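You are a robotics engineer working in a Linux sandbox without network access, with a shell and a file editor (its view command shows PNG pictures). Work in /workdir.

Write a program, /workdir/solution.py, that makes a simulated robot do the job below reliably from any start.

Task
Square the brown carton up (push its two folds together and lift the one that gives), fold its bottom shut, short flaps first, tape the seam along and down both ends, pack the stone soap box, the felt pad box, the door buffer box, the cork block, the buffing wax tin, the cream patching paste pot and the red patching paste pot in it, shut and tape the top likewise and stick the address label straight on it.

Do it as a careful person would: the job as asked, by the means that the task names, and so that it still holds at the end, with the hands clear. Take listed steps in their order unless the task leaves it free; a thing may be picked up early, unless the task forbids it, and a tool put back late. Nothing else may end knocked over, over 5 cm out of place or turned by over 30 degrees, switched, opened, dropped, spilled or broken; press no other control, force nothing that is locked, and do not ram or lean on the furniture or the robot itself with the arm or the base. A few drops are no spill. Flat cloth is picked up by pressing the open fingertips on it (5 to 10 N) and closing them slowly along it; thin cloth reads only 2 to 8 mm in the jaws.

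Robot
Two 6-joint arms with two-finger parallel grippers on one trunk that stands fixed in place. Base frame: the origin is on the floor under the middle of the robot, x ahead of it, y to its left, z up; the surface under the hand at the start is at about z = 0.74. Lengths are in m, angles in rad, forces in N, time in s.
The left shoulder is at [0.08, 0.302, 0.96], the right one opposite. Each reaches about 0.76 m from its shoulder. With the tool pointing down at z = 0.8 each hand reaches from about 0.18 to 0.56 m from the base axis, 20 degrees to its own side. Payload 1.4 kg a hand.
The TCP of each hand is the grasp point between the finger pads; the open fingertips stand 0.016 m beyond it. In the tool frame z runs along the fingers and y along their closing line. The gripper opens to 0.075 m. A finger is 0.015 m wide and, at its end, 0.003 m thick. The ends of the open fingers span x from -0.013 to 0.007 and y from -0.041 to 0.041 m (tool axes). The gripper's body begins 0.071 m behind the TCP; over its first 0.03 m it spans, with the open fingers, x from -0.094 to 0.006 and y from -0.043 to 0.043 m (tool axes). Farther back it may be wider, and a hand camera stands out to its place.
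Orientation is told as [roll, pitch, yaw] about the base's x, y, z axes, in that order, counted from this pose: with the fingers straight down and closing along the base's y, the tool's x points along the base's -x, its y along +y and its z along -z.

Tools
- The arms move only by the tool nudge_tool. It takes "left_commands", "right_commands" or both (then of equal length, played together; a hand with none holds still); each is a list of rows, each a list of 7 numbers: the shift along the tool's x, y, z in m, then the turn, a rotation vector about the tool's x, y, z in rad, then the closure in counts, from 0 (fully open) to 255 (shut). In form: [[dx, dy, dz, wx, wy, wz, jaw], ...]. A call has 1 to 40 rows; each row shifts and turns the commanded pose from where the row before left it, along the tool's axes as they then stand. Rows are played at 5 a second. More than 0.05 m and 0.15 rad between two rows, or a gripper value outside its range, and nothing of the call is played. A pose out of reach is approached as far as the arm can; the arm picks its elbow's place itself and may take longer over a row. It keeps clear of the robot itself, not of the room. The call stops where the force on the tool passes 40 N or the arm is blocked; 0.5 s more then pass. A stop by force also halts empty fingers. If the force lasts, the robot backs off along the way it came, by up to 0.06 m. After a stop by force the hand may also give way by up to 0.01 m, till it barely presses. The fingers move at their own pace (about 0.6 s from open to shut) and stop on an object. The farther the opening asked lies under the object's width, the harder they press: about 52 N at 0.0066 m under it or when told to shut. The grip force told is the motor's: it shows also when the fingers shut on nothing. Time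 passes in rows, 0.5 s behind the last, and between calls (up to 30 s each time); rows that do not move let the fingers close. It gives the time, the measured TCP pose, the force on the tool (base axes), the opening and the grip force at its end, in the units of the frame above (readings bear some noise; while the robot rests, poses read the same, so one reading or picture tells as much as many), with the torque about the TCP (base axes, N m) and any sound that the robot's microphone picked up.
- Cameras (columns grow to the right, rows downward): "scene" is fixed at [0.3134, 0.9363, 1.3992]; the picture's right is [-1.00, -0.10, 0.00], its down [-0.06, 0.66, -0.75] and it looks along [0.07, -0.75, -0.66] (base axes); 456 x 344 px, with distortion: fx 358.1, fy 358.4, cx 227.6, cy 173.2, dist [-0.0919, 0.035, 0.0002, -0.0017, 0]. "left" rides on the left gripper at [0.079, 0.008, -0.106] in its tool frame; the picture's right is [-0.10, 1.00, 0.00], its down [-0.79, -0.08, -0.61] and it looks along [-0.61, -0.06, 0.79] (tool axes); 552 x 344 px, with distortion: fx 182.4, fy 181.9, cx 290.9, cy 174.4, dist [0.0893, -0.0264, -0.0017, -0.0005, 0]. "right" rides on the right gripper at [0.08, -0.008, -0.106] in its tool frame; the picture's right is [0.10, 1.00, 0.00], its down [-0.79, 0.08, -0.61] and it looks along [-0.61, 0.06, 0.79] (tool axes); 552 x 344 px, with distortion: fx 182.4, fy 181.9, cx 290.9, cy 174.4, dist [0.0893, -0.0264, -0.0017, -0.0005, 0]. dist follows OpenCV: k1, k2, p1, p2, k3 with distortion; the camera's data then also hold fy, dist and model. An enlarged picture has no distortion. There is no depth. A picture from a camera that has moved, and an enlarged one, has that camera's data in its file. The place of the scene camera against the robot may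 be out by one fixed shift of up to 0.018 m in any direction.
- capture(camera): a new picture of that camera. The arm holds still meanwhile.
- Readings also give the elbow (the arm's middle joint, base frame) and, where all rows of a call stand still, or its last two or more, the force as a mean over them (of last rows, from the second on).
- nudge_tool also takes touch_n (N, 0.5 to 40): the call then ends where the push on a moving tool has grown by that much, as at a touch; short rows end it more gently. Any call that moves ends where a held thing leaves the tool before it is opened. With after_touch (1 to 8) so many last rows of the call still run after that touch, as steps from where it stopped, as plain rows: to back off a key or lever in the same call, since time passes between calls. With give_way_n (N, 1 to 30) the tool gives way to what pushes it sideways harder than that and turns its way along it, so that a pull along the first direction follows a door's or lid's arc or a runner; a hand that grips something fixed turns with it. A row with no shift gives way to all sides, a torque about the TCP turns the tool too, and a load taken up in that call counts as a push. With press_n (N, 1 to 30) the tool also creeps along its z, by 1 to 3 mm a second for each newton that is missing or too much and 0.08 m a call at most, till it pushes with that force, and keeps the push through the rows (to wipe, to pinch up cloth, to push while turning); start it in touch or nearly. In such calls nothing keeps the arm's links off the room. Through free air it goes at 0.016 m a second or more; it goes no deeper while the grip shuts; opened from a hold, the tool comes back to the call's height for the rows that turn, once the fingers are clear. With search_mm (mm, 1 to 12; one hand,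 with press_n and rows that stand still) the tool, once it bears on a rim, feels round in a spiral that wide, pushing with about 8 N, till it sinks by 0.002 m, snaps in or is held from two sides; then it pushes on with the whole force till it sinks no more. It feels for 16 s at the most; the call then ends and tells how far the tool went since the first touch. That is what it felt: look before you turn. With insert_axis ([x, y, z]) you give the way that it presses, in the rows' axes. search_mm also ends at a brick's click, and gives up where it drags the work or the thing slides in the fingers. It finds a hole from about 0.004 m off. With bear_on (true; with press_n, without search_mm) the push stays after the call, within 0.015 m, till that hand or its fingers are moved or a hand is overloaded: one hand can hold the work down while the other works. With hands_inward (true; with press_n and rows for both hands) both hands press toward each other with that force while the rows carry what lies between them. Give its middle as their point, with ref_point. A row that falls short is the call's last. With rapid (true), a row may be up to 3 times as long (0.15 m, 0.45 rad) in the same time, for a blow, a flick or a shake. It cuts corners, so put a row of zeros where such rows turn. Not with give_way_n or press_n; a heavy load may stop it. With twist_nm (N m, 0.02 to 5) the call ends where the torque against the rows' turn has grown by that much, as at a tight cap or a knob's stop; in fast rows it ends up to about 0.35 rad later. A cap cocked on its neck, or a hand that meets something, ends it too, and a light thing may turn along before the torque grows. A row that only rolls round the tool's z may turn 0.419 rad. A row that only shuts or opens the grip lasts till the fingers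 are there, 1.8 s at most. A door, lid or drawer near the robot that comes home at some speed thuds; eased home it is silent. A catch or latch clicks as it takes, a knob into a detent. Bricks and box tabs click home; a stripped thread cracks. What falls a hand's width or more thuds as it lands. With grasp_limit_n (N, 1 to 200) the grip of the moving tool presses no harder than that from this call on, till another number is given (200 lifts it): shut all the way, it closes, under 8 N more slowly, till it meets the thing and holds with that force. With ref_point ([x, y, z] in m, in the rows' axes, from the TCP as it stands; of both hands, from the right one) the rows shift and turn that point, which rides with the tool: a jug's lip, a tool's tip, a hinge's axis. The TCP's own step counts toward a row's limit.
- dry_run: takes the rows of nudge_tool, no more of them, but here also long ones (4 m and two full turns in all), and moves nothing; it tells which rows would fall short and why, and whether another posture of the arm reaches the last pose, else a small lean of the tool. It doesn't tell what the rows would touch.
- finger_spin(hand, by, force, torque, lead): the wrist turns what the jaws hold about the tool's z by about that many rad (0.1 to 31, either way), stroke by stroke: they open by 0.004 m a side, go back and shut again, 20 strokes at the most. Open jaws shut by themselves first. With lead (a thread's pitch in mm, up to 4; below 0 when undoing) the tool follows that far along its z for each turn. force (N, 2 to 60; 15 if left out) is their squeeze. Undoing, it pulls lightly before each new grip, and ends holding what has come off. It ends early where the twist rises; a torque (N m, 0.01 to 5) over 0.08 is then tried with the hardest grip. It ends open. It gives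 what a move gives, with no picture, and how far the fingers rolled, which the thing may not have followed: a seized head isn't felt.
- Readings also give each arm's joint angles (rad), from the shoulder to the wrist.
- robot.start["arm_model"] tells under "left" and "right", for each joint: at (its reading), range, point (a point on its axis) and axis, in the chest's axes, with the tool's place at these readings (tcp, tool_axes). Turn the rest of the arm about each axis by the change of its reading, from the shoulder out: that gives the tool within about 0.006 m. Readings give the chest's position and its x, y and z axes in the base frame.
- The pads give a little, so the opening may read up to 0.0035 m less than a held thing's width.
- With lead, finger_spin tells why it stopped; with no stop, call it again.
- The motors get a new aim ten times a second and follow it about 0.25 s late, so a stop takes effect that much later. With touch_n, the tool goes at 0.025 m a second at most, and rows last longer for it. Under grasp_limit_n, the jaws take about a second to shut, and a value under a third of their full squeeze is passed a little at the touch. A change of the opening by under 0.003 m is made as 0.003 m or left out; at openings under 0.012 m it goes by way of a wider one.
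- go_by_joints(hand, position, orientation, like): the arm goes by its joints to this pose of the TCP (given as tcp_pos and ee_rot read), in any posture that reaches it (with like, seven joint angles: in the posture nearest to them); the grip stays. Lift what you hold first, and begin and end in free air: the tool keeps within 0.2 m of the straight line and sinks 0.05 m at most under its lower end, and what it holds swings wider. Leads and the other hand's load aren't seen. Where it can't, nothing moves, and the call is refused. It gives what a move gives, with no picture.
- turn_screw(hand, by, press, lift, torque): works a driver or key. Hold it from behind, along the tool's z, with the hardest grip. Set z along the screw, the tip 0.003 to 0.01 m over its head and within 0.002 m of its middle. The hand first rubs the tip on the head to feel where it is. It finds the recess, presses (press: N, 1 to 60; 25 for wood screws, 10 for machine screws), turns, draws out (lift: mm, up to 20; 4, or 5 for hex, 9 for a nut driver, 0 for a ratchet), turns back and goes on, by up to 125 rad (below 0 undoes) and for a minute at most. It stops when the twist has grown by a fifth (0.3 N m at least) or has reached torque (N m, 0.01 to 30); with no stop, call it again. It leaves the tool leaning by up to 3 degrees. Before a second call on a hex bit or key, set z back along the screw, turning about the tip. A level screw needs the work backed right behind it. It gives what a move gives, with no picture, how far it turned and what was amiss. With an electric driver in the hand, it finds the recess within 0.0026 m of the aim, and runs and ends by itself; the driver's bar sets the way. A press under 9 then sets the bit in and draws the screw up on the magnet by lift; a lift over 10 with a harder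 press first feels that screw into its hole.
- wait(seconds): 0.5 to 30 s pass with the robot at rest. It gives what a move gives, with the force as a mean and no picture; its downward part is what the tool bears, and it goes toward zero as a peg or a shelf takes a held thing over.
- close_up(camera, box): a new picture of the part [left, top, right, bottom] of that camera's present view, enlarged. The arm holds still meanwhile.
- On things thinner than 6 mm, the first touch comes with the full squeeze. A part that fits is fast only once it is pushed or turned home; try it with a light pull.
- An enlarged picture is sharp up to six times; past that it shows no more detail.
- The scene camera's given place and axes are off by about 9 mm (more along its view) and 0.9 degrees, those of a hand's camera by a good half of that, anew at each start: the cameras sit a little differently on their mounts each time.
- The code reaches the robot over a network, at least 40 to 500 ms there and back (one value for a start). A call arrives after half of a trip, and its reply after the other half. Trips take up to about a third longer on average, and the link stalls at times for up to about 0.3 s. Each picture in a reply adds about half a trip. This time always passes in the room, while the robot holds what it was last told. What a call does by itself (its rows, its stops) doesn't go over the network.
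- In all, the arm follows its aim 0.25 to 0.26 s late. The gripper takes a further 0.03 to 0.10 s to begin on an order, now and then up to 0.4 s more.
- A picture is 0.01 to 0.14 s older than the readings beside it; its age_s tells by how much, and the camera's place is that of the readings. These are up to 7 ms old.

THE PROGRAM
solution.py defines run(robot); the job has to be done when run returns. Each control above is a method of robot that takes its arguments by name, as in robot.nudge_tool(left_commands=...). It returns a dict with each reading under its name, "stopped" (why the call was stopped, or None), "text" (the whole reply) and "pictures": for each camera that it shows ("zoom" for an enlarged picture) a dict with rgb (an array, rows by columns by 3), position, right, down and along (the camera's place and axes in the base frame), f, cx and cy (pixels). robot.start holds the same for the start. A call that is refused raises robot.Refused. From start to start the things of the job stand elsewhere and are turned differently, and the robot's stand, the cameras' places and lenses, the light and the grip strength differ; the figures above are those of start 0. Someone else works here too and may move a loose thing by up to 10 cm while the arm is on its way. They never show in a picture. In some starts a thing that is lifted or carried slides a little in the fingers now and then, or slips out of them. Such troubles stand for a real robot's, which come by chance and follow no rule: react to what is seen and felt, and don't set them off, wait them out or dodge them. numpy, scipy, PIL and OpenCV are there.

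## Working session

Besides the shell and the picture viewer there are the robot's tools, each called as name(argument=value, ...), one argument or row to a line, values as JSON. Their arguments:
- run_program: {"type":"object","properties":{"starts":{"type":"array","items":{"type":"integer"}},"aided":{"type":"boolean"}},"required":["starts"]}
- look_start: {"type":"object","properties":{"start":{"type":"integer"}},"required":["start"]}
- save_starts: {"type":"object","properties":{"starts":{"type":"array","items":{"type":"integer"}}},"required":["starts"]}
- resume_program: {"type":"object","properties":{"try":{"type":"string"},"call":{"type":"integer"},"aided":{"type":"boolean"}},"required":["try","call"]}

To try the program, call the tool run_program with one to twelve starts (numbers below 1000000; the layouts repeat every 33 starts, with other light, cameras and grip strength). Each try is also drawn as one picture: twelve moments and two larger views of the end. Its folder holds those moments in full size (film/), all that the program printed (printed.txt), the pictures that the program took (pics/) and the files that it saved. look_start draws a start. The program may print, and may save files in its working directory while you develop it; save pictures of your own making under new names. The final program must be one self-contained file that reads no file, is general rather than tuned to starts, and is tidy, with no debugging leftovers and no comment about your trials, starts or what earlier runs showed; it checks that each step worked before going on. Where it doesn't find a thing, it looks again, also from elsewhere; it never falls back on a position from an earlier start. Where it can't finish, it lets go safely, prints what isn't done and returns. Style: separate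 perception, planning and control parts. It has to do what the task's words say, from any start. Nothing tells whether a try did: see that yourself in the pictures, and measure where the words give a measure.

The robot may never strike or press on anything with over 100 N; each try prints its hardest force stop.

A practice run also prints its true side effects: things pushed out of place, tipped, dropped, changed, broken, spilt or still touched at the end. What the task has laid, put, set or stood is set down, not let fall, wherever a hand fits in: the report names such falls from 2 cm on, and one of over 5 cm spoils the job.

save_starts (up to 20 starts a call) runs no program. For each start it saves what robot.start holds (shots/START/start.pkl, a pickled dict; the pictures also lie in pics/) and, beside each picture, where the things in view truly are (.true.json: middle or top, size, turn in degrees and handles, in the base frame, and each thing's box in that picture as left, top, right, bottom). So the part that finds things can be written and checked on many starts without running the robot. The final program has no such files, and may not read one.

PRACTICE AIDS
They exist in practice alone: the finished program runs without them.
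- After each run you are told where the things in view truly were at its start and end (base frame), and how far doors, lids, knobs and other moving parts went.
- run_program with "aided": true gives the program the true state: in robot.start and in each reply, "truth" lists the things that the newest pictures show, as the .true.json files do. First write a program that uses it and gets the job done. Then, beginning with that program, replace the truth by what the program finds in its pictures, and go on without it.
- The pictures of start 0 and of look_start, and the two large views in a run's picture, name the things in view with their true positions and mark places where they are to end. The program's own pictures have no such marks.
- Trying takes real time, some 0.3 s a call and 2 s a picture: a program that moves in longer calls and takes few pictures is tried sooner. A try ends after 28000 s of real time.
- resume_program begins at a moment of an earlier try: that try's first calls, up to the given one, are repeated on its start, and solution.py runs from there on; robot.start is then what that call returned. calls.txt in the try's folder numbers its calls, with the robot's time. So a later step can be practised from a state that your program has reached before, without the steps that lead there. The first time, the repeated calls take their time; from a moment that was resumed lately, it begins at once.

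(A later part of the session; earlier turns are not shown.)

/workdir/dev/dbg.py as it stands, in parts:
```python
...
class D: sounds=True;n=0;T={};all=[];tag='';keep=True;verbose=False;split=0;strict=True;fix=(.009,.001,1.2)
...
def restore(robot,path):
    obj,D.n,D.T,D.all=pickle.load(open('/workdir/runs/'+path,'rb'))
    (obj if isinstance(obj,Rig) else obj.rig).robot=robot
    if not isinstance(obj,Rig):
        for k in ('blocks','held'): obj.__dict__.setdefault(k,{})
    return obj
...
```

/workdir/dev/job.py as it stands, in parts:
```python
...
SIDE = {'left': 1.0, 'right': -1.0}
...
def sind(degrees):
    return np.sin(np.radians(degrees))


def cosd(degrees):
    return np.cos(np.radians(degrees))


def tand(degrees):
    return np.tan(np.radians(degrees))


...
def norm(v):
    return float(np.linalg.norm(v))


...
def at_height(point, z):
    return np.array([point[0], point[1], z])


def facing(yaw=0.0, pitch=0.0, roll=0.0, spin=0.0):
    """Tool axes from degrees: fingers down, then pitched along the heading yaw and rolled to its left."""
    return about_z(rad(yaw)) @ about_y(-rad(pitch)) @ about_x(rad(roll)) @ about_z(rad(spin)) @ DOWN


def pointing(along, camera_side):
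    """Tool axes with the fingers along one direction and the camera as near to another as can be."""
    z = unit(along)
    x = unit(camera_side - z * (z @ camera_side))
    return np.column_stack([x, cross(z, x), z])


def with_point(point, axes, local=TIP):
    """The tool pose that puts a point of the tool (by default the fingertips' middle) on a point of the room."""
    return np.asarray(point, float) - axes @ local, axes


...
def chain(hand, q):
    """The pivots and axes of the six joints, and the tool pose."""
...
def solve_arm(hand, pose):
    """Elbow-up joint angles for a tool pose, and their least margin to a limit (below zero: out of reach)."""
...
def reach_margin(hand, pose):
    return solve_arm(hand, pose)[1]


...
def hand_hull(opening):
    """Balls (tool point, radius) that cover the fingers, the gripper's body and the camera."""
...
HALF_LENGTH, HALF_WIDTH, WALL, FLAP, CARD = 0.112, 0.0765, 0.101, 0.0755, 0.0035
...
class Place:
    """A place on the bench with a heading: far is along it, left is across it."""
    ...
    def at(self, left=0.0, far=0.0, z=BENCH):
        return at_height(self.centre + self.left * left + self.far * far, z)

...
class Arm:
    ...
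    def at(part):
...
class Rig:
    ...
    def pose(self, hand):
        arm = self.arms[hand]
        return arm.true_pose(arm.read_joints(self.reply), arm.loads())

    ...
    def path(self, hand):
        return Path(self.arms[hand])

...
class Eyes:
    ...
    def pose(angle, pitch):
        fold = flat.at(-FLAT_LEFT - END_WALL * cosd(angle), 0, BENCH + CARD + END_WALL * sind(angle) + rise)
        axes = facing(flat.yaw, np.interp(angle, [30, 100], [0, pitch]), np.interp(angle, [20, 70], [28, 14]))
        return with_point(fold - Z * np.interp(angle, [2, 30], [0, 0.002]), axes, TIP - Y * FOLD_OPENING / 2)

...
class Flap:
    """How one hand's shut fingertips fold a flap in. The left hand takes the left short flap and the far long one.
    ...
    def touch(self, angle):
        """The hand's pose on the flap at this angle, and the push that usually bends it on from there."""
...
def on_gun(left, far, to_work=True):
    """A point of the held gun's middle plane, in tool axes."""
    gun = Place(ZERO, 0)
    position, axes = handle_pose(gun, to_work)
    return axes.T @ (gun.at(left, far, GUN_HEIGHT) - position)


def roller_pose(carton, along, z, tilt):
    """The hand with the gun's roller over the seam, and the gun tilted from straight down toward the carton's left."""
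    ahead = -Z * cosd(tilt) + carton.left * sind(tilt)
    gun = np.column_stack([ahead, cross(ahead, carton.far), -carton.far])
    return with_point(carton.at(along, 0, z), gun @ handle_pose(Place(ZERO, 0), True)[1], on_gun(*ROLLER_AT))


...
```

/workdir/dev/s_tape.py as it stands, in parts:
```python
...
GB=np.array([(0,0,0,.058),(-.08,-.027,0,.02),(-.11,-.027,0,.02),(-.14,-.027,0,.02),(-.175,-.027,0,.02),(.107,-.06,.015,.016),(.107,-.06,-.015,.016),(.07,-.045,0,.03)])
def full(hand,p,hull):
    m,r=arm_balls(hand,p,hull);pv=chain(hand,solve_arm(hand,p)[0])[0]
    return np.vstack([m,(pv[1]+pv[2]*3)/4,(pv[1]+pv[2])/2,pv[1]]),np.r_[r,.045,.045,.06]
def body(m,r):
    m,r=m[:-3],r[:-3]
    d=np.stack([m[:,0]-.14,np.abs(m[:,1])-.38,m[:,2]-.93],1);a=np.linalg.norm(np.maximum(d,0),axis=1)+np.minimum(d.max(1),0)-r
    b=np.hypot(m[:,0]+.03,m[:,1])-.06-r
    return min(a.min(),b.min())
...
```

View /workdir/start0/pics/000_scene.png

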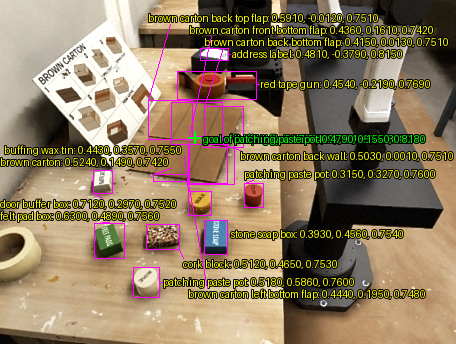

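View /workdir/tmp/m.png

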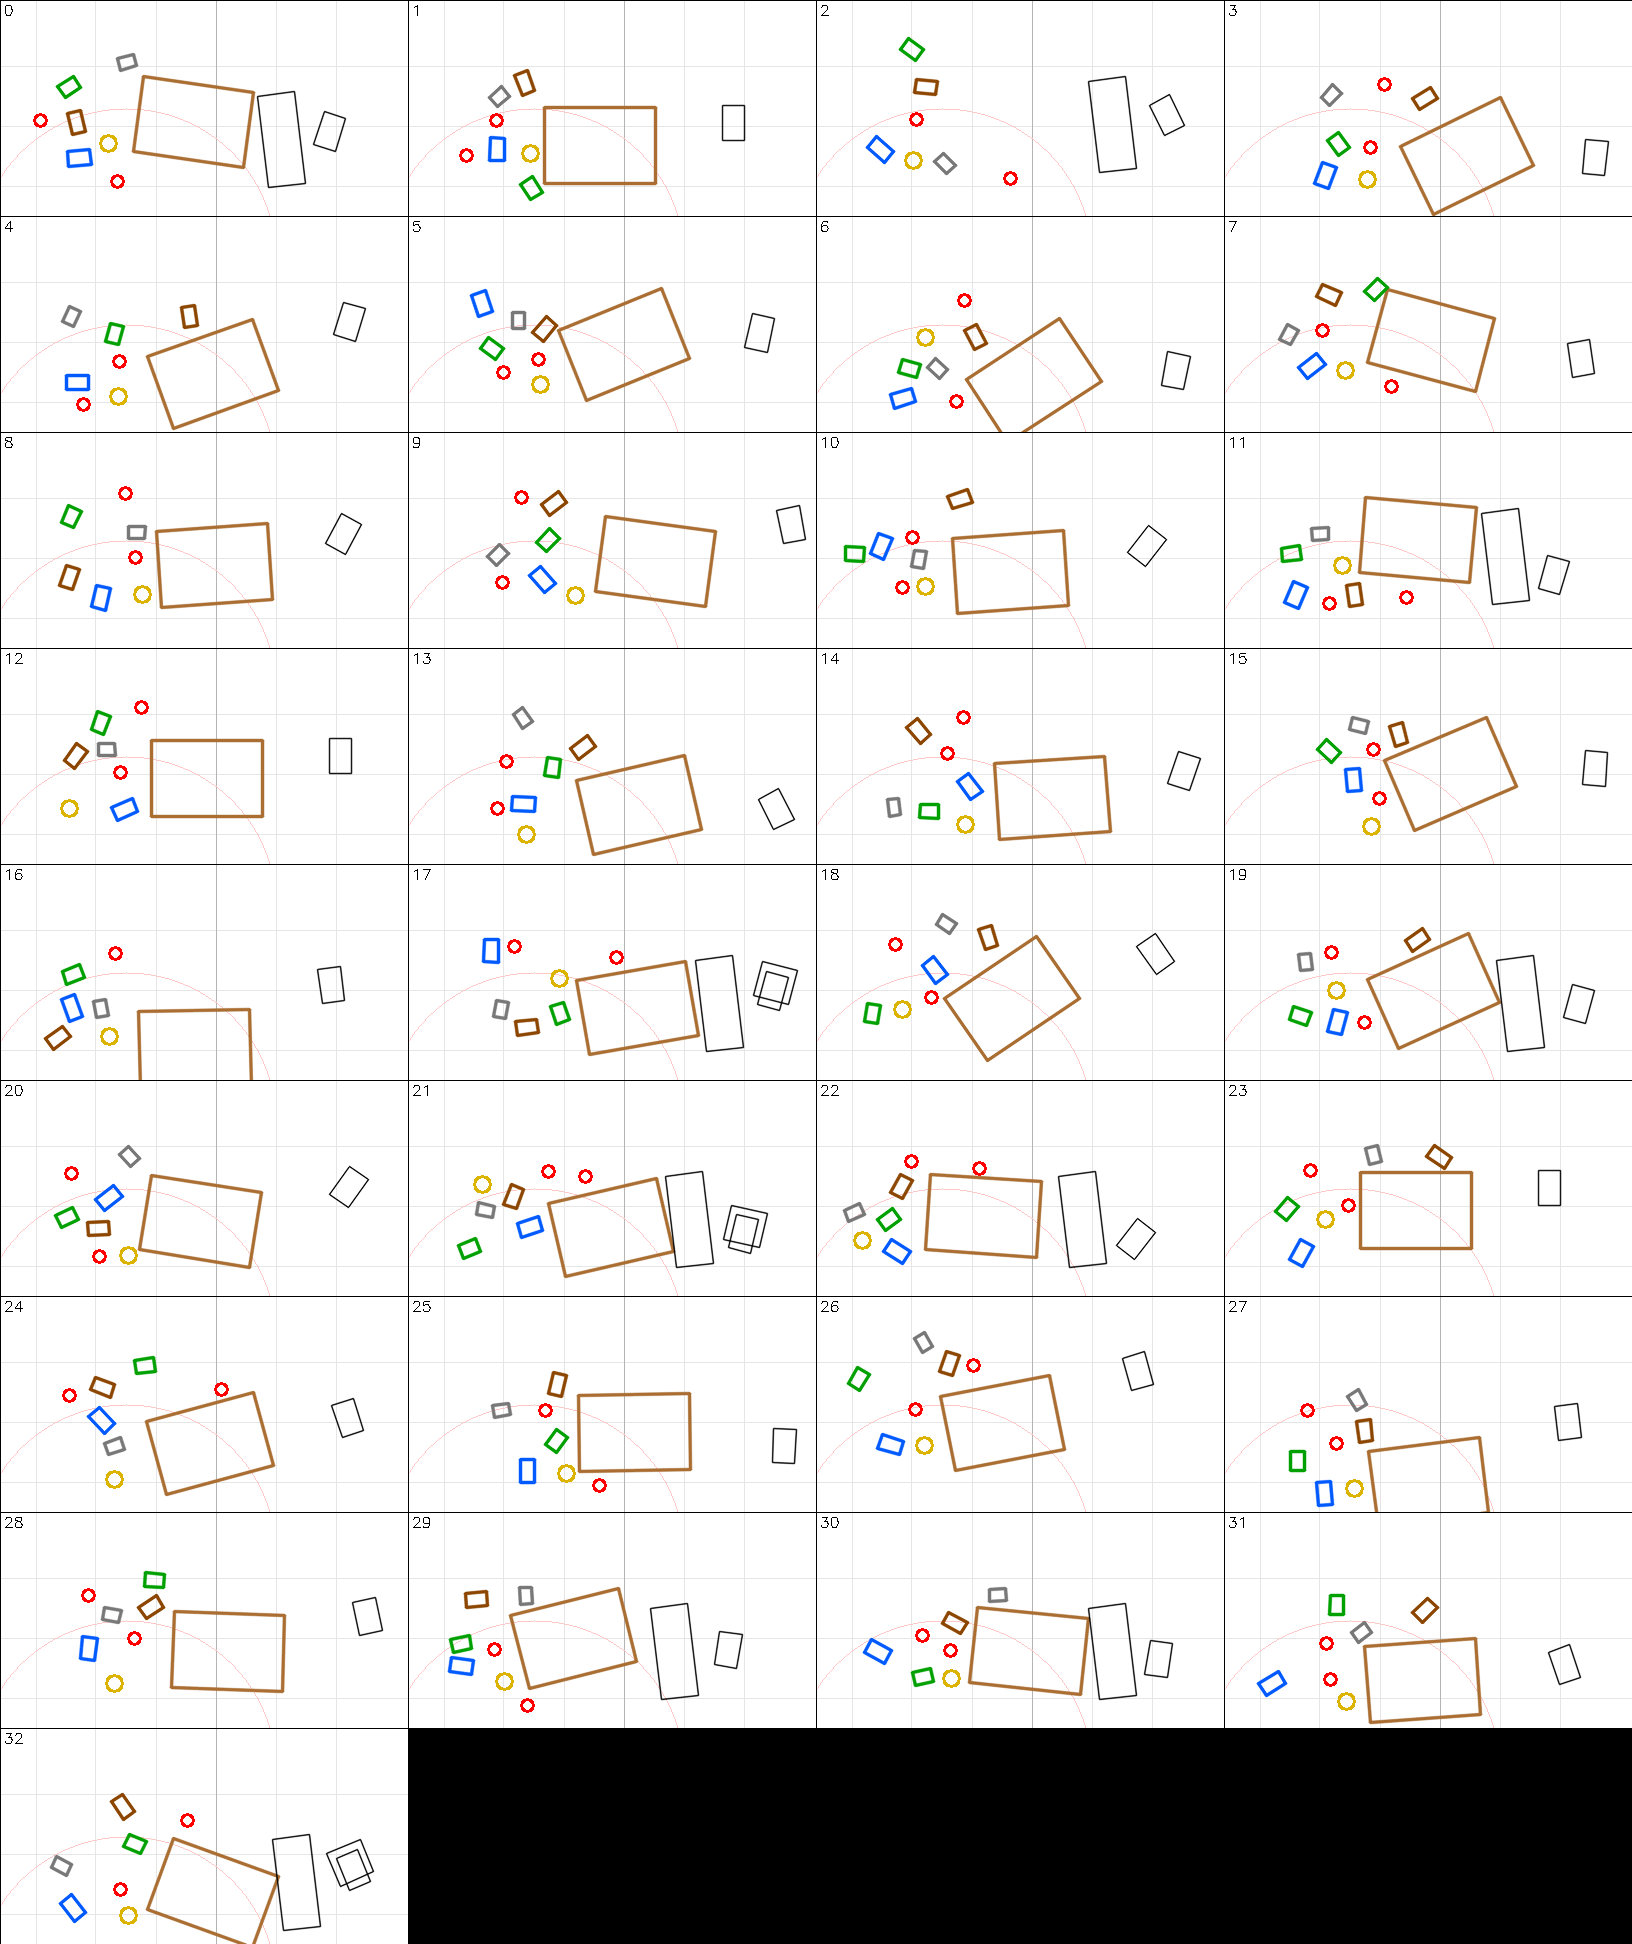

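```bash
cd /workdir; cat > dev/s_pack2.py <<'EOF'
from dbg import *
from scipy.optimize import minimize
def seg(a,b,step=.006):
    a,b=np.array(a,float),np.array(b,float);return np.linspace(a,b,int(norm(b-a)/step)+2)
def fine(opening):
    P=[];h=opening/2
    for s in(-1,1):
        prof=[(.016,-.007,.003),(0,-.013,.007),(-.02,-.04,.014),(-.045,-.066,.024),(-.07,-.092,.028)]
        for a,b in zip(prof,prof[1:]):
            for xa,xb in((.006,.006),(a[1],b[1]),(a[1]/2,b[1]/2)):
                P.append(seg((xa,s*(h+a[2]),a[0]),(xb,s*(h+b[2]),b[0])))
            P.append(seg((a[1],s*h,a[0]),(b[1],s*h,b[0])))
        for x in(-.094,.006): P.append(seg((x,s*.043,-.071),(x,s*.043,-.1)))
        for x in(.075,.101): P.append(seg((x,s*.02,-.109),(x,s*.02,-.139)))
        P.append(seg((.006,s*.015,-.1),(.101,s*.015,-.109)))
    P=np.vstack(P);return np.column_stack([P,np.zeros(len(P))])
def balls(hand,pose,H):
    pv,ax,_=chain(hand,solve_arm(hand,pose)[0]);c=pv[4];m=ax[4]*SIDE[hand]
    E=[c,c+m*.03,c+m*.062,pose[0]+pose[1]@[-.044,0,-.125],pv[3]]
    return np.vstack([pose[0]+H[:,:3]@pose[1].T,E]),np.r_[H[:,3],.036,.036,.036,.034,.04]
class Slab:
    def __init__(s,c,R,h): s.c,s.R,s.h=c,R,np.array(h)
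    def distances(s,p):
        b=np.abs((p-s.c)@s.R)-s.h;return np.linalg.norm(np.maximum(b,0),axis=-1)+np.minimum(b.max(-1),0)
def open_carton(c,fs,fl):
    B=[]
    for out,side,d,w,z,f in((c.left,c.far,.112,.0765,.8405,fs),(-c.left,c.far,.112,.0765,.8405,fs),(c.far,c.left,.0765,.112,.8445,fl),(-c.far,c.left,.0765,.112,.8445,fl)):
        hinge=at_height(c.centre+out*d,z);t=.02
        B.append(Slab(hinge+out*(t-CARD/2)-Z*.05,np.column_stack([out,side,Z]),[t,w,.05]))
        up=Z*cosd(f)+out*sind(f);n=out*cosd(f)-Z*sind(f)
        B.append(Slab(hinge+up*FLAP/2+n*(t-CARD/2),np.column_stack([n,side,up]),[t,w,FLAP/2]))
    return B
def room(pose,H,B):
    m,r=balls('left',pose,H);return min((b.distances(m)-r).min() for b in B)
H=fine(.056)
def best(c,B,along,across,z,offs=(0,),skews=(0,-12,12),toward=(-1,)):
    res=(-9,)
    for tw in toward:
      for off in offs:
        for sk in skews:
            for pitch in range(-10,36,5):
                for roll in(0,6,12,18,24):
                    p=with_point(c.at(along+off,across,z),facing(c.yaw+90*tw+sk,pitch,-np.sign(across)*tw*roll))
                    m=reach_margin('left',p)
                    if m<.05: continue
                    r=room(p,H,B)
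                    if r>res[0]: res=(r,pitch,roll,sk,off,m)
    return res
if __name__=='__main__':
  for z in(.765,.8,.83,.87,.91,.95):
    print(z,[max([r for r in np.arange(.3,.75,.005) if reach_margin('left',with_point([.06+r,.3,z],facing(0,p)))>.05] or [0]).__round__(3) for p in(-12,-6,0,10,20,30,40,50)])
  for fs in(0,30,55):
    for a,cx,cy in((0,.42,.08),(10,.42,.06),(20,.42,.06),(0,.41,.12),(52,.43,.02),(65,.43,.1)):
        c=Place([cx,cy],a);B=open_carton(c,fs,0);o=''
        for al,z in((-.068,.762),(0,.764),(0,.80),(.068,.762)):
            for ac in(-.031,.035):
                r=best(c,B,al,ac,z,offs=(0,-np.sign(al)*.012) if al else (0,-.01,.01),skews=(0,))
                o+=' | %3.0f p%3d r%2d'%(r[0]*1e3,r[1],r[2]) if len(r)>1 else ' |      --     '
        print('f%2d a%2d %.2f %.2f'%(fs,a,cx,cy),o,flush=True)
EOF
cd dev; time python3 s_pack2.py; python3 - <<'EOF'
import sys; sys.path.insert(0,'/workdir/dev')
from dbg import *
j=restore(None,'073_start9/ck_up.pkl')
for k,t in D.T.items(): print(k,{a:b for a,b in t.items() if a not in('name','box')})
EOF
```

```text
0.765 [np.float64(0.43), np.float64(0.455), np.float64(0.48), np.float64(0.525), np.float64(0.57), np.float64(0.615), np.float64(0.66), np.float64(0.695)]
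0.8 [np.float64(0.42), np.float64(0.45), np.float64(0.475), np.float64(0.52), np.float64(0.565), np.float64(0.61), np.float64(0.655), np.float64(0.695)]
0.83 [np.float64(0.405), np.float64(0.44), np.float64(0.47), np.float64(0.515), np.float64(0.56), np.float64(0.605), np.float64(0.65), np.float64(0.69)]
0.87 [np.float64(0.38), np.float64(0.42), np.float64(0.455), np.float64(0.5), np.float64(0.545), np.float64(0.595), np.float64(0.64), np.float64(0.685)]
0.91 [np.float64(0.34), np.float64(0.385), np.float64(0.425), np.float64(0.485), np.float64(0.53), np.float64(0.58), np.float64(0.63), np.float64(0.675)]
0.95 [0, np.float64(0.33), np.float64(0.385), np.float64(0.46), np.float64(0.51), np.float64(0.56), np.float64(0.615), np.float64(0.66)]
f 0 a 0 0.42 0.08  |  -3 p 30 r 6 |   4 p 35 r18 |  -3 p  0 r 6 |   9 p  0 r18 |   7 p  5 r18 |   9 p  0 r24 | -14 p 30 r 0 | -14 p 25 r24
f 0 a10 0.42 0.06  |   3 p 35 r12 |   4 p 35 r18 |  -3 p  5 r 6 |   6 p  5 r18 |   9 p  5 r18 |   9 p  0 r24 | -14 p 30 r 0 | -14 p 25 r24
f 0 a20 0.42 0.06  |   6 p 35 r12 |   4 p 35 r18 |  -2 p  5 r12 |   6 p  5 r18 |   9 p  5 r18 |   9 p  0 r24 | -14 p 30 r 0 | -14 p 25 r24
f 0 a 0 0.41 0.12  |  -3 p 30 r 6 |   4 p 35 r18 |  -3 p  0 r 6 |   9 p  0 r18 |   6 p  5 r18 |   9 p  0 r24 | -14 p 30 r 0 | -14 p 25 r24
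f 0 a52 0.43 0.02  |   6 p 35 r12 |   4 p 35 r18 |  -0 p  5 r12 |   0 p  5 r12 |  10 p -5 r18 |   9 p  0 r24 | -14 p 30 r 0 | -14 p 25 r24
f 0 a65 0.43 0.10  |   6 p 35 r12 |   4 p 35 r18 |   1 p  5 r12 |  -0 p  5 r12 |  11 p -5 r18 |   9 p  0 r24 | -14 p 30 r 0 | -14 p 25 r24
f30 a 0 0.42 0.08  |  -3 p 20 r 6 |   7 p 35 r18 |  -3 p-10 r 6 |   9 p -5 r18 |  13 p 15 r18 |  11 p -5 r24 |  -3 p-10 r 6 |   3 p-10 r18
f30 a10 0.42 0.06  |   5 p 30 r12 |   7 p 35 r18 |  -1 p 10 r12 |   9 p  5 r18 |  13 p 10 r18 |  11 p -5 r24 |  -3 p-10 r 6 |   3 p-10 r18
f30 a20 0.42 0.06  |   6 p 25 r12 |   7 p 35 r18 |   6 p 10 r12 |   9 p 10 r18 |  13 p  5 r18 |  11 p 15 r24 |  -3 p-10 r 6 |   3 p-10 r18
f30 a 0 0.41 0.12  |  -3 p 20 r 6 |   7 p 35 r18 |  -3 p-10 r 6 |   9 p -5 r18 |  12 p 15 r18 |  11 p -5 r24 |  -3 p-10 r 6 |   3 p-10 r18
f30 a52 0.43 0.02  |   7 p 35 r18 |   7 p 35 r18 |  13 p  5 r18 |   9 p 10 r18 |  15 p  5 r24 |  11 p  0 r24 |   6 p-10 r12 |   3 p-10 r18
f30 a65 0.43 0.10  |   7 p 35 r18 |   7 p 35 r18 |  13 p  0 r18 |   9 p  5 r18 |  15 p  5 r24 |  11 p  0 r24 |   6 p-10 r12 |   3 p-10 r18
f55 a 0 0.42 0.08  |  -3 p 20 r 6 |   7 p 35 r18 |  -3 p-10 r 6 |   9 p -5 r18 |  13 p 15 r18 |  11 p -5 r24 |  -3 p-10 r 6 |   9 p-10 r18
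f55 a10 0.42 0.06  |   5 p 30 r12 |   7 p 35 r18 |   1 p 15 r12 |   9 p  5 r18 |  13 p 10 r18 |  11 p -5 r24 |  -3 p-10 r 6 |   9 p -5 r18
f55 a20 0.42 0.06  |   6 p 25 r12 |   7 p 35 r18 |   6 p 10 r12 |   9 p 10 r18 |  13 p 20 r24 |  11 p 15 r24 |  -3 p-10 r 6 |   9 p -5 r18
f55 a 0 0.41 0.12  |  -3 p 20 r 6 |   7 p 35 r18 |  -3 p-10 r 6 |   9 p -5 r18 |  12 p 20 r18 |  11 p -5 r24 |  -3 p-10 r 6 |   9 p-10 r18
f55 a52 0.43 0.02  |   7 p 35 r18 |   7 p 35 r18 |  13 p  5 r18 |   9 p 10 r18 |  15 p 15 r24 |  11 p 20 r24 |   9 p -5 r18 |   9 p -5 r18
f55 a65 0.43 0.10  |   7 p 35 r18 |   7 p 35 r18 |  13 p  0 r18 |   9 p  5 r18 |  15 p 10 r24 |  11 p  0 r24 |  13 p-10 r18 |   9 p-10 r18
brown carton {'centre': [0.5291, 0.0009, 0.792], 'size': [0.22, 0.101, 0.004], 'yaw': -92.8, 'tilt': 90, 'foot_top_z': [0.742, 0.843], 'n': 173}
stone soap box {'centre': [0.4322, 0.2819, 0.754], 'size': [0.075, 0.048, 0.028], 'yaw': -138.8, 'tilt': 0, 'foot_top_z': [0.74, 0.768], 'n': 173}
inside {'top': [0.452, 0.0043, 0.748], 'size': [0.208, 0.138], 'yaw': -92.8, 'n': 173}
felt pad box {'centre': [0.5626, 0.2667, 0.756], 'size': [0.062, 0.045, 0.032], 'yaw': 137.2, 'tilt': 0, 'foot_top_z': [0.74, 0.772], 'n': 173}
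door buffer box {'centre': [0.5101, 0.4316, 0.752], 'size': [0.055, 0.04, 0.025], 'yaw': 136.2, 'tilt': 0, 'foot_top_z': [0.74, 0.765], 'n': 173}
cork block {'centre': [0.686, 0.2472, 0.753], 'size': [0.045, 0.07, 0.026], 'yaw': 37.2, 'tilt': 0, 'foot_top_z': [0.74, 0.766], 'n': 173}
buffing wax tin {'centre': [0.3767, 0.2097, 0.755], 'size': [0.054, 0.054, 0.03], 'yaw': 36.2, 'tilt': 0, 'foot_top_z': [0.74, 0.77], 'n': 173}
patching paste pot {'centre': [0.7037, 0.3566, 0.76], 'size': [0.046, 0.046, 0.04], 'yaw': -99.8, 'tilt': 0, 'foot_top_z': [0.74, 0.78], 'n': 173}
address label {'centre': [0.6315, -0.5431, 0.815], 'size': [0.076, 0.114, 0.0], 'yaw': -77.8, 'tilt': 0, 'foot_top_z': [0.814, 0.816], 'n': 173}
front bottom flap {'centre': [0.5431, 0.0032, 0.857], 'handles': [[0.533, 0.027, 0.827]], 'moves': 'turns', 'axis': [-0.01, 1.0, 0.0], 'pivot': [0.534, -0.009, 0.895], 'now': 90.3, 'shut_open': [90.0, 0.0], 'n': 158}
back bottom flap {'centre': [0.462, 0.0035, 0.917], 'handles': [[0.463, -0.053, 0.917]], 'moves': 'turns', 'axis': [0.8, -0.61, 0.0], 'pivot': [0.476, 0.023, 0.917], 'now': 90.3, 'shut_open': [90.0, 0.0], 'n': 146}
left bottom flap {'centre': [0.4566, 0.0744, 0.746], 'handles': [[0.424, 0.035, 0.746]], 'moves': 'turns', 'axis': [-1.0, 0.02, 0.0], 'pivot': [0.449, 0.102, 0.746], 'now': 89.9, 'shut_open': [90.0, 0.0], 'n': 170}
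back wall {'centre': [0.4844, 0.034, 0.866], 'moves': 'turns', 'axis': [0.0, 0.0, 1.0], 'pivot': [0.562, -0.045, 0.866], 'now': 92.6, 'shut_open': [90.0, 0.0], 'n': 143}
left wall {'centre': [0.4558, 0.1124, 0.792], 'moves': 'turns', 'axis': [0.0, 0.0, -1.0], 'pivot': [0.374, 0.102, 0.792], 'now': 87.4, 'shut_open': [90.0, 0.0], 'n': 173}
right wall {'centre': [0.4474, -0.1108, 0.792], 'moves': 'turns', 'axis': [0.0, 0.0, -1.0], 'pivot': [0.511, -0.121, 0.792], 'now': 87.4, 'shut_open': [90.0, 0.0], 'n': 173}
red tape gun {'centre': [0.5154, -0.3955, 0.769], 'size': [0.307, 0.125, 0.058], 'yaw': 70.2, 'tilt': 0, 'foot_top_z': [0.74, 0.798], 'handles': [[0.481, -0.501, 0.769]], 'n': 173}
back top flap {'centre': [0.3761, 0.0007, 0.881], 'handles': [[0.367, -0.008, 0.911]], 'moves': 'turns', 'axis': [0.06, 1.0, 0.0], 'pivot': [0.366, -0.008, 0.843], 'now': 1.3, 'shut_open': [90.0, 0.0], 'n': 173}
right bottom flap {'centre': [0.4476, -0.0728, 0.746], 'handles': [[0.461, -0.054, 0.746]], 'moves': 'turns', 'axis': [1.0, -0.02, 0.0], 'pivot': [0.436, -0.121, 0.746], 'now': 89.9, 'shut_open': [90.0, 0.0], 'n': 171}
right top flap {'centre': [0.4474, -0.1108, 0.877], 'handles': [[0.436, -0.121, 0.907]], 'moves': 'turns', 'axis': [-1.0, 0.02, 0.0], 'pivot': [0.436, -0.121, 0.839], 'now': 0.2, 'shut_open': [90.0, 0.0], 'n': 173}
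left top flap {'centre': [0.4558, 0.1124, 0.877], 'handles': [[0.449, 0.102, 0.907]], 'moves': 'turns', 'axis': [1.0, -0.02, 0.0], 'pivot': [0.449, 0.102, 0.839], 'now': 0.0, 'shut_open': [90.0, 0.0], 'n': 173}
front top flap {'centre': [0.5281, 0.0009, 0.881], 'handles': [[0.519, -0.011, 0.911]], 'moves': 'turns', 'axis': [-0.06, -1.0, 0.0], 'pivot': [0.52, -0.011, 0.843], 'now': 0.8, 'shut_open': [90.0, 0.0], 'n': 170}
label feeder {'centre': [0.6574, -0.5375, 0.777], 'size': [0.12, 0.118, 0.075], 'yaw': -77.8, 'tilt': 0, 'foot_top_z': [0.74, 0.815], 'n': 142}
real	0m8.030s
user	0m7.626s
sys	0m0.106s
```

```bash
cd /workdir/dev; cat > s_one.py <<'EOF'
from s_pack2 import *
from s_tape import full,body,GB
H0=fine(0)
def tape(c,top):
    e=HALF_LENGTH+CARD/2+ROLLER
    P=[(-e-.03,top-TAIL,0),(-e,top-TAIL,0),(-e,top+.014,0),(-.03,top+.012,0),(.03,top+.012,-18),(e-.035,top+.012,-44),(e,top+.01,-44),(e+.01,top-TAIL,-44),(e+.01,top+.05,-15)]
    ps=[roller_pose(c,*p) for p in P]
    ms=[reach_margin('right',p) for p in ps];i=int(np.argmin(ms))
    q=solve_arm('right',ps[i])[0];jj=int(np.argmin(np.minimum(q-LIMITS[:,0],LIMITS[:,1]-q)))
    return min(ms),i,jj+1,min(body(*[x[:-2] for x in full('right',p,hand_hull(.022))]) for p in ps)
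def short(hand,c,rim,skew,off,yawo):
    end=c.left*SIDE[hand];hinge=c.at(HALF_LENGTH*SIDE[hand],off,rim-SHORT_DROP);ms=[];rm=9
    B=open_carton(c,0,0)[4:]
    for t in(-45,-20,20,60,90,120,151):
        lean=np.interp(t,[90,150],[38,24]);R=pointing(-Z-end*tand(lean)+c.far*tand(skew),end*cosd(yawo)-c.far*sind(yawo))
        p=with_point(hinge+(Z*cosd(t)-end*sind(t))*np.interp(t,[30,150],[.065,.054]),R)
        ms.append(reach_margin(hand,p))
        m,r=balls(hand,p,H0);rm=min(rm,min((b.distances(m)-r).min() for b in B))
    return min(ms),rm
for a in(15,25,35,45,52):
  for cx,cy in((.42,-.04),(.42,0),(.42,.04),(.45,-.04),(.45,0),(.45,.04)):
    c=Place([cx,cy],a)
    t=tape(c,RIM['top'])
    o=''
    for h in HANDS:
        r=max(((min(m,.25) if rm>.008 else -9,sk,off,yo,rm) for sk in(-10,0,5,12,18,24) for off in(0,.015,.03) for yo in(0,15) for m,rm in[short(h,c,RIM['top'],sk,off,yo)]),key=lambda r:(round(r[0],2),r[4]))
        o+=' | %s %.2f sk%3d off%.3f y%2d rm%.3f'%(h[0],*r)
    lg=[min(reach_margin(h,Flap(h,c,RIM['top'],False).touch(t)[0]) for t in(-20,20,60,92)) for h in HANDS]
    print('a%2d %.2f %5.2f tape %5.2f @%d J%d body %.3f'%(a,cx,cy,*t),o,np.round(lg,2),flush=True)
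EOF
time python3 s_one.py
```

```text
a15 0.42 -0.04 tape  0.39 @7 J5 body 0.047  | l 0.25 sk  0 off0.000 y 0 rm0.032 | r 0.25 sk 24 off0.030 y15 rm0.023 [0.71 0.41]
a15 0.42  0.00 tape  0.35 @6 J5 body 0.047  | l 0.25 sk  0 off0.000 y 0 rm0.032 | r 0.25 sk  0 off0.000 y 0 rm0.028 [0.66 0.53]
a15 0.42  0.04 tape -0.03 @6 J3 body 0.047  | l 0.25 sk  0 off0.000 y 0 rm0.032 | r 0.25 sk  0 off0.000 y 0 rm0.030 [0.62 0.66]
a15 0.45 -0.04 tape  0.44 @7 J5 body 0.068  | l 0.25 sk  0 off0.000 y 0 rm0.032 | r 0.25 sk 24 off0.030 y15 rm0.023 [0.43 0.47]
a15 0.45  0.00 tape  0.28 @6 J5 body 0.068  | l 0.25 sk  0 off0.000 y 0 rm0.032 | r 0.25 sk 24 off0.030 y15 rm0.023 [0.5  0.58]
a15 0.45  0.04 tape -0.09 @6 J3 body 0.066  | l 0.25 sk  0 off0.000 y 0 rm0.032 | r 0.25 sk 24 off0.030 y15 rm0.023 [0.53 0.71]
a25 0.42 -0.04 tape  0.50 @7 J5 body 0.030  | l 0.25 sk  0 off0.000 y 0 rm0.032 | r 0.25 sk 24 off0.030 y15 rm0.023 [0.82 0.35]
a25 0.42  0.00 tape  0.48 @7 J5 body 0.030  | l 0.25 sk  0 off0.000 y 0 rm0.032 | r 0.25 sk 24 off0.030 y15 rm0.023 [0.76 0.45]
a25 0.42  0.04 tape  0.47 @6 J5 body 0.030  | l 0.25 sk  0 off0.000 y 0 rm0.032 | r 0.25 sk 24 off0.030 y15 rm0.023 [0.71 0.56]
a25 0.45 -0.04 tape  0.56 @7 J5 body 0.042  | l 0.25 sk  0 off0.000 y 0 rm0.032 | r 0.25 sk 24 off0.030 y15 rm0.023 [0.8  0.43]
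a25 0.45  0.00 tape  0.54 @7 J5 body 0.042  | l 0.25 sk  0 off0.000 y 0 rm0.032 | r 0.25 sk 24 off0.030 y15 rm0.023 [0.75 0.52]
a25 0.45  0.04 tape  0.42 @6 J5 body 0.042  | l 0.25 sk  0 off0.000 y 0 rm0.032 | r 0.25 sk 24 off0.030 y15 rm0.023 [0.7  0.63]
a35 0.42 -0.04 tape  0.62 @7 J5 body 0.027  | l 0.25 sk  0 off0.000 y 0 rm0.032 | r 0.18 sk 24 off0.030 y15 rm0.023 [0.95 0.36]
a35 0.42  0.00 tape  0.61 @7 J5 body 0.027  | l 0.25 sk  0 off0.000 y 0 rm0.032 | r 0.25 sk 24 off0.030 y15 rm0.023 [0.89 0.43]
a35 0.42  0.04 tape  0.60 @7 J5 body 0.026  | l 0.25 sk  0 off0.000 y 0 rm0.032 | r 0.25 sk 24 off0.030 y15 rm0.023 [0.82 0.52]
a35 0.45 -0.04 tape  0.69 @7 J5 body 0.029  | l 0.25 sk  0 off0.000 y 0 rm0.032 | r 0.08 sk 24 off0.030 y15 rm0.023 [0.93 0.45]
a35 0.45  0.00 tape  0.67 @7 J5 body 0.029  | l 0.25 sk  0 off0.000 y 0 rm0.032 | r 0.07 sk 24 off0.030 y15 rm0.023 [0.87 0.52]
a35 0.45  0.04 tape  0.66 @7 J5 body 0.029  | l 0.25 sk  0 off0.000 y 0 rm0.032 | r 0.04 sk 24 off0.030 y15 rm0.023 [0.81 0.6 ]
a45 0.42 -0.04 tape  0.63 @7 J4 body 0.019  | l 0.25 sk  0 off0.000 y 0 rm0.032 | r -0.21 sk 24 off0.030 y15 rm0.023 [0.92 0.43]
a45 0.42  0.00 tape  0.71 @7 J4 body 0.017  | l 0.25 sk  0 off0.000 y 0 rm0.032 | r -0.14 sk 24 off0.030 y15 rm0.023 [0.82 0.48]
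a45 0.42  0.04 tape  0.74 @7 J5 body 0.016  | l 0.25 sk  0 off0.000 y 0 rm0.032 | r -0.14 sk 24 off0.030 y15 rm0.023 [0.74 0.54]
a45 0.45 -0.04 tape  0.62 @7 J4 body 0.027  | l 0.25 sk  0 off0.000 y 0 rm0.032 | r -0.35 sk 24 off0.030 y15 rm0.023 [1.04 0.54]
a45 0.45  0.00 tape  0.70 @7 J4 body 0.027  | l 0.25 sk  0 off0.000 y 0 rm0.032 | r -0.38 sk 24 off0.030 y15 rm0.023 [0.94 0.58]
a45 0.45  0.04 tape  0.79 @7 J4 body 0.027  | l 0.25 sk  0 off0.000 y 0 rm0.032 | r -0.43 sk 24 off0.030 y15 rm0.023 [0.87 0.64]
a52 0.42 -0.04 tape  0.55 @7 J4 body 0.006  | l 0.25 sk  0 off0.000 y 0 rm0.032 | r -0.35 sk 24 off0.030 y15 rm0.023 [0.88 0.52]
a52 0.42  0.00 tape  0.61 @7 J4 body 0.006  | l 0.25 sk  0 off0.000 y 0 rm0.032 | r -0.39 sk 24 off0.030 y15 rm0.023 [0.78 0.55]
a52 0.42  0.04 tape  0.69 @7 J4 body 0.006  | l 0.25 sk  0 off0.000 y 0 rm0.032 | r -0.45 sk 24 off0.030 y15 rm0.023 [0.7 0.6]
a52 0.45 -0.04 tape  0.54 @7 J4 body 0.027  | l 0.25 sk  0 off0.000 y 0 rm0.032 | r -0.63 sk 24 off0.030 y15 rm0.023 [1.   0.63]
a52 0.45  0.00 tape  0.61 @7 J4 body 0.027  | l 0.25 sk  0 off0.000 y 0 rm0.032 | r -0.67 sk 24 off0.030 y15 rm0.023 [0.9  0.65]
a52 0.45  0.04 tape  0.68 @7 J4 body 0.027  | l 0.25 sk  0 off0.000 y 0 rm0.032 | r -0.74 sk 24 off0.030 y15 rm0.023 [0.82 0.7 ]
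real	0m5.590s
user	0m5.590s
sys	0m0.039s
```

```bash
cd /workdir/dev; cat > s_one2.py <<'EOF'
exec(open('s_one.py').read().split('for a in(15')[0])
GH=np.array([[*on_gun(w,u)+0,r] for u,w,_,r in GB])
def hh(c,top):
    e=HALF_LENGTH+CARD/2+ROLLER
    P=[(-.03,top+.012,0),(.03,top+.012,-18),(e-.035,top+.012,-44),(e,top+.01,-44),(e+.01,top-TAIL,-44),(e+.01,top+.05,-15),(0,top+.08,0)]
    R=[full('right',roller_pose(c,*p),np.vstack([hand_hull(.022),GH])) for p in P]
    best=(-9,)
    for yaw in(-120,-105,-90,-75):
      for pitch in(60,75):
       for al in(.045,.02):
        s=with_point(c.at(al,.051,top+.003),facing(yaw,pitch,0,90));m=reach_margin('left',s)
        if m<.08: continue
        L=full('left',s,hand_hull(0))
        d=min((cdist(L[0],r[0])-L[1][:,None]-r[1]).min() for r in R)
        if d>best[0]: best=(d,yaw,pitch,al,m)
    return best
for rim in('bottom','top'):
 for a in(10,18,25,32,52):
  for cx,cy in((.41,-.03),(.41,.01),(.41,.05),(.44,-.03),(.44,.01),(.44,.05)):
    c=Place([cx,cy],a)
    t=tape(c,RIM[rim])
    o=''
    for h in HANDS:
        r=max(((min(m,.25) if rm>.008 else -9,sk,off,yo,rm) for sk in(0,12,24,30) for off in(0,.03) for yo in(0,15) for m,rm in[short(h,c,RIM[rim],sk,off,yo)]),key=lambda r:(round(r[0],2),r[4]))
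        o+=' | %s %.2f sk%3d y%2d'%(h[0],r[0],r[1],r[3])
    lg=[min(reach_margin(h,Flap(h,c,RIM[rim],False).touch(t)[0]) for t in(-20,20,60,92)) for h in HANDS]
    print(rim[0],'a%2d %.2f %5.2f tape %5.2f @%d J%d body %.3f'%(a,cx,cy,*t),o,np.round(lg,2),np.round(hh(c,RIM[rim]),3),flush=True)
EOF
time python3 s_one2.py
```

```text
b a10 0.41 -0.03 tape  0.15 @6 J5 body 0.072  | l 0.25 sk  0 y 0 | r 0.25 sk 24 y 0 [0.35 0.69] [ -0.06  -90.     75.      0.045   0.31 ]
b a10 0.41  0.01 tape -0.21 @6 J3 body 0.073  | l 0.25 sk  0 y 0 | r 0.25 sk 24 y 0 [0.4  0.81] [  -0.054 -105.      75.       0.02     0.134]
b a10 0.41  0.05 tape -0.58 @6 J3 body 0.069  | l 0.25 sk  0 y 0 | r 0.25 sk 24 y 0 [0.42 0.86] [  -0.057 -105.      60.       0.02     0.085]
b a10 0.44 -0.03 tape  0.09 @6 J5 body 0.090  | l 0.25 sk  0 y 0 | r 0.25 sk 24 y 0 [0.08 0.73] [ -0.061 -75.     75.      0.045   0.511]
b a10 0.44  0.01 tape -0.26 @6 J3 body 0.089  | l 0.25 sk  0 y 0 | r 0.25 sk 24 y 0 [0.13 0.85] [ -0.071 -75.     60.      0.045   0.631]
b a10 0.44  0.05 tape -0.63 @6 J3 body 0.084  | l 0.25 sk  0 y 0 | r 0.25 sk 24 y 0 [0.15 0.92] [ -0.069 -75.     75.      0.045   0.359]
b a18 0.41 -0.03 tape  0.40 @7 J5 body 0.051  | l 0.25 sk  0 y 0 | r 0.25 sk 24 y15 [0.66 0.62] [ -0.041 -75.     75.      0.02    0.565]
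b a18 0.41  0.01 tape  0.17 @6 J5 body 0.052  | l 0.25 sk  0 y 0 | r 0.25 sk 24 y 0 [0.68 0.72] [ -0.05  -90.     75.      0.045   0.256]
b a18 0.41  0.05 tape -0.19 @6 J3 body 0.055  | l 0.25 sk  0 y 0 | r 0.25 sk 24 y 0 [0.64 0.83] [  -0.055 -105.      60.       0.02     0.09 ]
b a18 0.44 -0.03 tape  0.45 @7 J5 body 0.069  | l 0.25 sk  0 y 0 | r 0.25 sk 24 y15 [0.4  0.66] [ -0.039 -75.     75.      0.02    0.548]
b a18 0.44  0.01 tape  0.12 @6 J5 body 0.070  | l 0.25 sk  0 y 0 | r 0.25 sk 24 y 0 [0.45 0.76] [ -0.057 -75.     75.      0.045   0.425]
b a18 0.44  0.05 tape -0.24 @6 J3 body 0.071  | l 0.25 sk  0 y 0 | r 0.25 sk 24 y 0 [0.47 0.88] [ -0.066 -90.     75.      0.045   0.229]
b a25 0.41 -0.03 tape  0.48 @7 J5 body 0.038  | l 0.25 sk  0 y 0 | r 0.25 sk 24 y15 [0.81 0.58] [ -0.024 -90.     75.      0.045   0.302]
b a25 0.41  0.01 tape  0.46 @7 J5 body 0.036  | l 0.25 sk  0 y 0 | r 0.25 sk 24 y15 [0.75 0.66] [ -0.033 -90.     75.      0.045   0.253]
b a25 0.41  0.05 tape  0.15 @6 J5 body 0.038  | l 0.25 sk  0 y 0 | r 0.25 sk 24 y 0 [0.7  0.77] [ -0.054 -90.     75.      0.045   0.228]
b a25 0.44 -0.03 tape  0.53 @7 J5 body 0.055  | l 0.25 sk  0 y 0 | r 0.25 sk 30 y15 [0.66 0.64] [ -0.038 -90.     75.      0.045   0.293]
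b a25 0.44  0.01 tape  0.46 @6 J5 body 0.054  | l 0.25 sk  0 y 0 | r 0.25 sk 24 y15 [0.72 0.72] [ -0.046 -90.     60.      0.045   0.509]
b a25 0.44  0.05 tape  0.11 @6 J5 body 0.056  | l 0.25 sk  0 y 0 | r 0.25 sk 24 y 0 [0.69 0.82] [ -0.053 -90.     60.      0.045   0.492]
b a32 0.41 -0.03 tape  0.56 @7 J5 body 0.030  | l 0.25 sk  0 y 0 | r 0.25 sk 30 y15 [0.9  0.57] [ -0.023 -90.     75.      0.045   0.3  ]
b a32 0.41  0.01 tape  0.55 @7 J5 body 0.025  | l 0.25 sk  0 y 0 | r 0.25 sk 30 y15 [0.83 0.64] [ -0.034 -90.     60.      0.045   0.51 ]
b a32 0.41  0.05 tape  0.49 @6 J5 body 0.023  | l 0.25 sk  0 y 0 | r 0.25 sk 30 y15 [0.77 0.73] [ -0.036 -75.     75.      0.045   0.339]
b a32 0.44 -0.03 tape  0.62 @7 J5 body 0.048  | l 0.25 sk  0 y 0 | r 0.25 sk 30 y15 [0.88 0.64] [ -0.023 -90.     75.      0.045   0.292]
b a32 0.44  0.01 tape  0.61 @7 J5 body 0.041  | l 0.25 sk  0 y 0 | r 0.25 sk 30 y15 [0.82 0.71] [ -0.036 -75.     75.      0.045   0.415]
b a32 0.44  0.05 tape  0.46 @6 J5 body 0.040  | l 0.25 sk  0 y 0 | r 0.25 sk 30 y15 [0.76 0.79] [ -0.038 -75.     75.      0.045   0.339]
b a52 0.41 -0.03 tape  0.73 @0 J5 body 0.011  | l 0.25 sk  0 y 0 | r -0.31 sk 30 y15 [0.94 0.71] [   0.037 -105.      75.       0.045    0.228]
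b a52 0.41  0.01 tape  0.82 @7 J5 body 0.004  | l 0.25 sk  0 y 0 | r -0.32 sk 30 y15 [0.84 0.73] [   0.033 -105.      75.       0.02     0.153]
b a52 0.41  0.05 tape  0.81 @7 J5 body 0.003  | l 0.25 sk  0 y 0 | r -0.27 sk 30 y 0 [0.77 0.78] [ -0.    -75.     75.      0.045   0.334]
b a52 0.44 -0.03 tape  0.72 @0 J5 body 0.033  | l 0.25 sk  0 y 0 | r -0.46 sk 30 y 0 [1.04 0.8 ] [   0.037 -105.      75.       0.045    0.23 ]
b a52 0.44  0.01 tape  0.81 @0 J5 body 0.028  | l 0.25 sk  0 y 0 | r -0.49 sk 30 y 0 [0.95 0.82] [  0.02  -90.     75.      0.045   0.248]
b a52 0.44  0.05 tape  0.89 @7 J5 body 0.023  | l 0.25 sk  0 y 0 | r -0.54 sk 30 y 0 [0.88 0.87] [ -0.    -75.     75.      0.045   0.334]
t a10 0.41 -0.03 tape  0.31 @7 J5 body 0.055  | l 0.25 sk  0 y 0 | r 0.25 sk  0 y 0 [0.62 0.47] [ -0.056 -90.     75.      0.045   0.31 ]
t a10 0.41  0.01 tape  0.03 @6 J5 body 0.055  | l 0.25 sk  0 y 0 | r 0.25 sk  0 y 0 [0.62 0.61] [ -0.056 -75.     60.      0.02    0.674]
t a10 0.41  0.05 tape -0.36 @6 J3 body 0.047  | l 0.25 sk  0 y 0 | r 0.25 sk  0 y 0 [0.58 0.76] [ -0.056 -90.     75.      0.045   0.231]
t a10 0.44 -0.03 tape  0.34 @6 J5 body 0.078  | l 0.25 sk  0 y 0 | r 0.25 sk  0 y 0 [0.34 0.52] [  -0.06  -105.      60.       0.045    0.099]
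t a10 0.44  0.01 tape -0.04 @6 J3 body 0.075  | l 0.25 sk  0 y 0 | r 0.25 sk  0 y 0 [0.4  0.65] [ -0.056 -75.     60.      0.045   0.631]
t a10 0.44  0.05 tape -0.41 @6 J3 body 0.066  | l 0.25 sk  0 y 0 | r 0.25 sk  0 y 0 [0.41 0.8 ] [ -0.058 -75.     60.      0.045   0.58 ]
t a18 0.41 -0.03 tape  0.40 @7 J5 body 0.035  | l 0.25 sk  0 y 0 | r 0.25 sk 24 y15 [0.73 0.39] [ -0.035 -90.     75.      0.045   0.305]
t a18 0.41  0.01 tape  0.38 @7 J5 body 0.035  | l 0.25 sk  0 y 0 | r 0.25 sk  0 y 0 [0.68 0.51] [  -0.051 -105.      60.       0.045    0.414]
t a18 0.41  0.05 tape  0.04 @6 J5 body 0.035  | l 0.25 sk  0 y 0 | r 0.25 sk  0 y 0 [0.64 0.64] [  -0.06  -105.      60.       0.045    0.263]
t a18 0.44 -0.03 tape  0.45 @7 J5 body 0.052  | l 0.25 sk  0 y 0 | r 0.25 sk 24 y15 [0.66 0.45] [ -0.038 -90.     75.      0.045   0.296]
t a18 0.44  0.01 tape  0.36 @6 J5 body 0.052  | l 0.25 sk  0 y 0 | r 0.25 sk 24 y15 [0.67 0.56] [ -0.048 -90.     75.      0.045   0.252]
t a18 0.44  0.05 tape -0.02 @6 J3 body 0.052  | l 0.25 sk  0 y 0 | r 0.25 sk 24 y15 [0.63 0.69] [ -0.055 -75.     75.      0.02    0.393]
t a25 0.41 -0.03 tape  0.48 @7 J5 body 0.028  | l 0.25 sk  0 y 0 | r 0.25 sk 24 y15 [0.81 0.35] [ -0.024 -90.     75.      0.045   0.302]
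t a25 0.41  0.01 tape  0.46 @7 J5 body 0.028  | l 0.25 sk  0 y 0 | r 0.25 sk 24 y15 [0.75 0.45] [ -0.027 -90.     75.      0.045   0.253]
t a25 0.41  0.05 tape  0.39 @6 J5 body 0.028  | l 0.25 sk  0 y 0 | r 0.25 sk 24 y15 [0.7  0.57] [ -0.043 -90.     75.      0.045   0.228]
t a25 0.44 -0.03 tape  0.53 @7 J5 body 0.037  | l 0.25 sk  0 y 0 | r 0.25 sk 24 y15 [0.8  0.42] [ -0.024 -90.     75.      0.045   0.293]
t a25 0.44  0.01 tape  0.52 @7 J5 body 0.037  | l 0.25 sk  0 y 0 | r 0.25 sk 24 y15 [0.74 0.52] [ -0.036 -90.     75.      0.045   0.25 ]
t a25 0.44  0.05 tape  0.34 @6 J5 body 0.037  | l 0.25 sk  0 y 0 | r 0.25 sk 24 y15 [0.69 0.63] [ -0.046 -90.     75.      0.045   0.228]
t a32 0.41 -0.03 tape  0.56 @7 J5 body 0.027  | l 0.25 sk  0 y 0 | r 0.25 sk 24 y15 [0.9  0.34] [ -0.011 -90.     75.      0.045   0.3  ]
t a32 0.41  0.01 tape  0.55 @7 J5 body 0.025  | l 0.25 sk  0 y 0 | r 0.25 sk 24 y15 [0.83 0.43] [ -0.025 -90.     75.      0.045   0.251]
t a32 0.41  0.05 tape  0.54 @7 J5 body 0.026  | l 0.25 sk  0 y 0 | r 0.25 sk 24 y15 [0.77 0.53] [ -0.036 -75.     75.      0.045   0.339]
t a32 0.44 -0.03 tape  0.62 @7 J5 body 0.029  | l 0.25 sk  0 y 0 | r 0.25 sk 24 y15 [0.88 0.42] [ -0.017 -90.     75.      0.045   0.292]
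t a32 0.44  0.01 tape  0.61 @7 J5 body 0.029  | l 0.25 sk  0 y 0 | r 0.25 sk 24 y15 [0.82 0.5 ] [ -0.027 -90.     75.      0.045   0.248]
t a32 0.44  0.05 tape  0.59 @7 J5 body 0.029  | l 0.25 sk  0 y 0 | r 0.25 sk 24 y15 [0.76 0.6 ] [ -0.028 -90.     60.      0.045   0.492]
t a52 0.41 -0.03 tape  0.57 @7 J4 body 0.002  | l 0.25 sk  0 y 0 | r -0.27 sk 24 y15 [0.82 0.49] [   0.037 -105.      75.       0.045    0.228]
t a52 0.41  0.01 tape  0.63 @7 J4 body 0.002  | l 0.25 sk  0 y 0 | r -0.31 sk 24 y15 [0.72 0.52] [  0.032 -90.     75.      0.045   0.251]
t a52 0.41  0.05 tape  0.71 @7 J4 body 0.002  | l 0.25 sk  0 y 0 | r -0.38 sk 24 y15 [0.64 0.58] [  0.005 -90.     75.      0.045   0.227]
t a52 0.44 -0.03 tape  0.56 @7 J4 body 0.022  | l 0.25 sk  0 y 0 | r -0.55 sk 24 y15 [0.93 0.6 ] [   0.037 -105.      75.       0.045    0.23 ]
t a52 0.44  0.01 tape  0.63 @7 J4 body 0.022  | l 0.25 sk  0 y 0 | r -0.59 sk 24 y15 [0.83 0.63] [  0.027 -90.     75.      0.045   0.248]
t a52 0.44  0.05 tape  0.70 @7 J4 body 0.022  | l 0.25 sk  0 y 0 | r -0.66 sk 24 y15 [0.76 0.68] [  0.003 -90.     75.      0.045   0.227]
real	0m5.768s
user	0m5.522s
sys	0m0.047s
```

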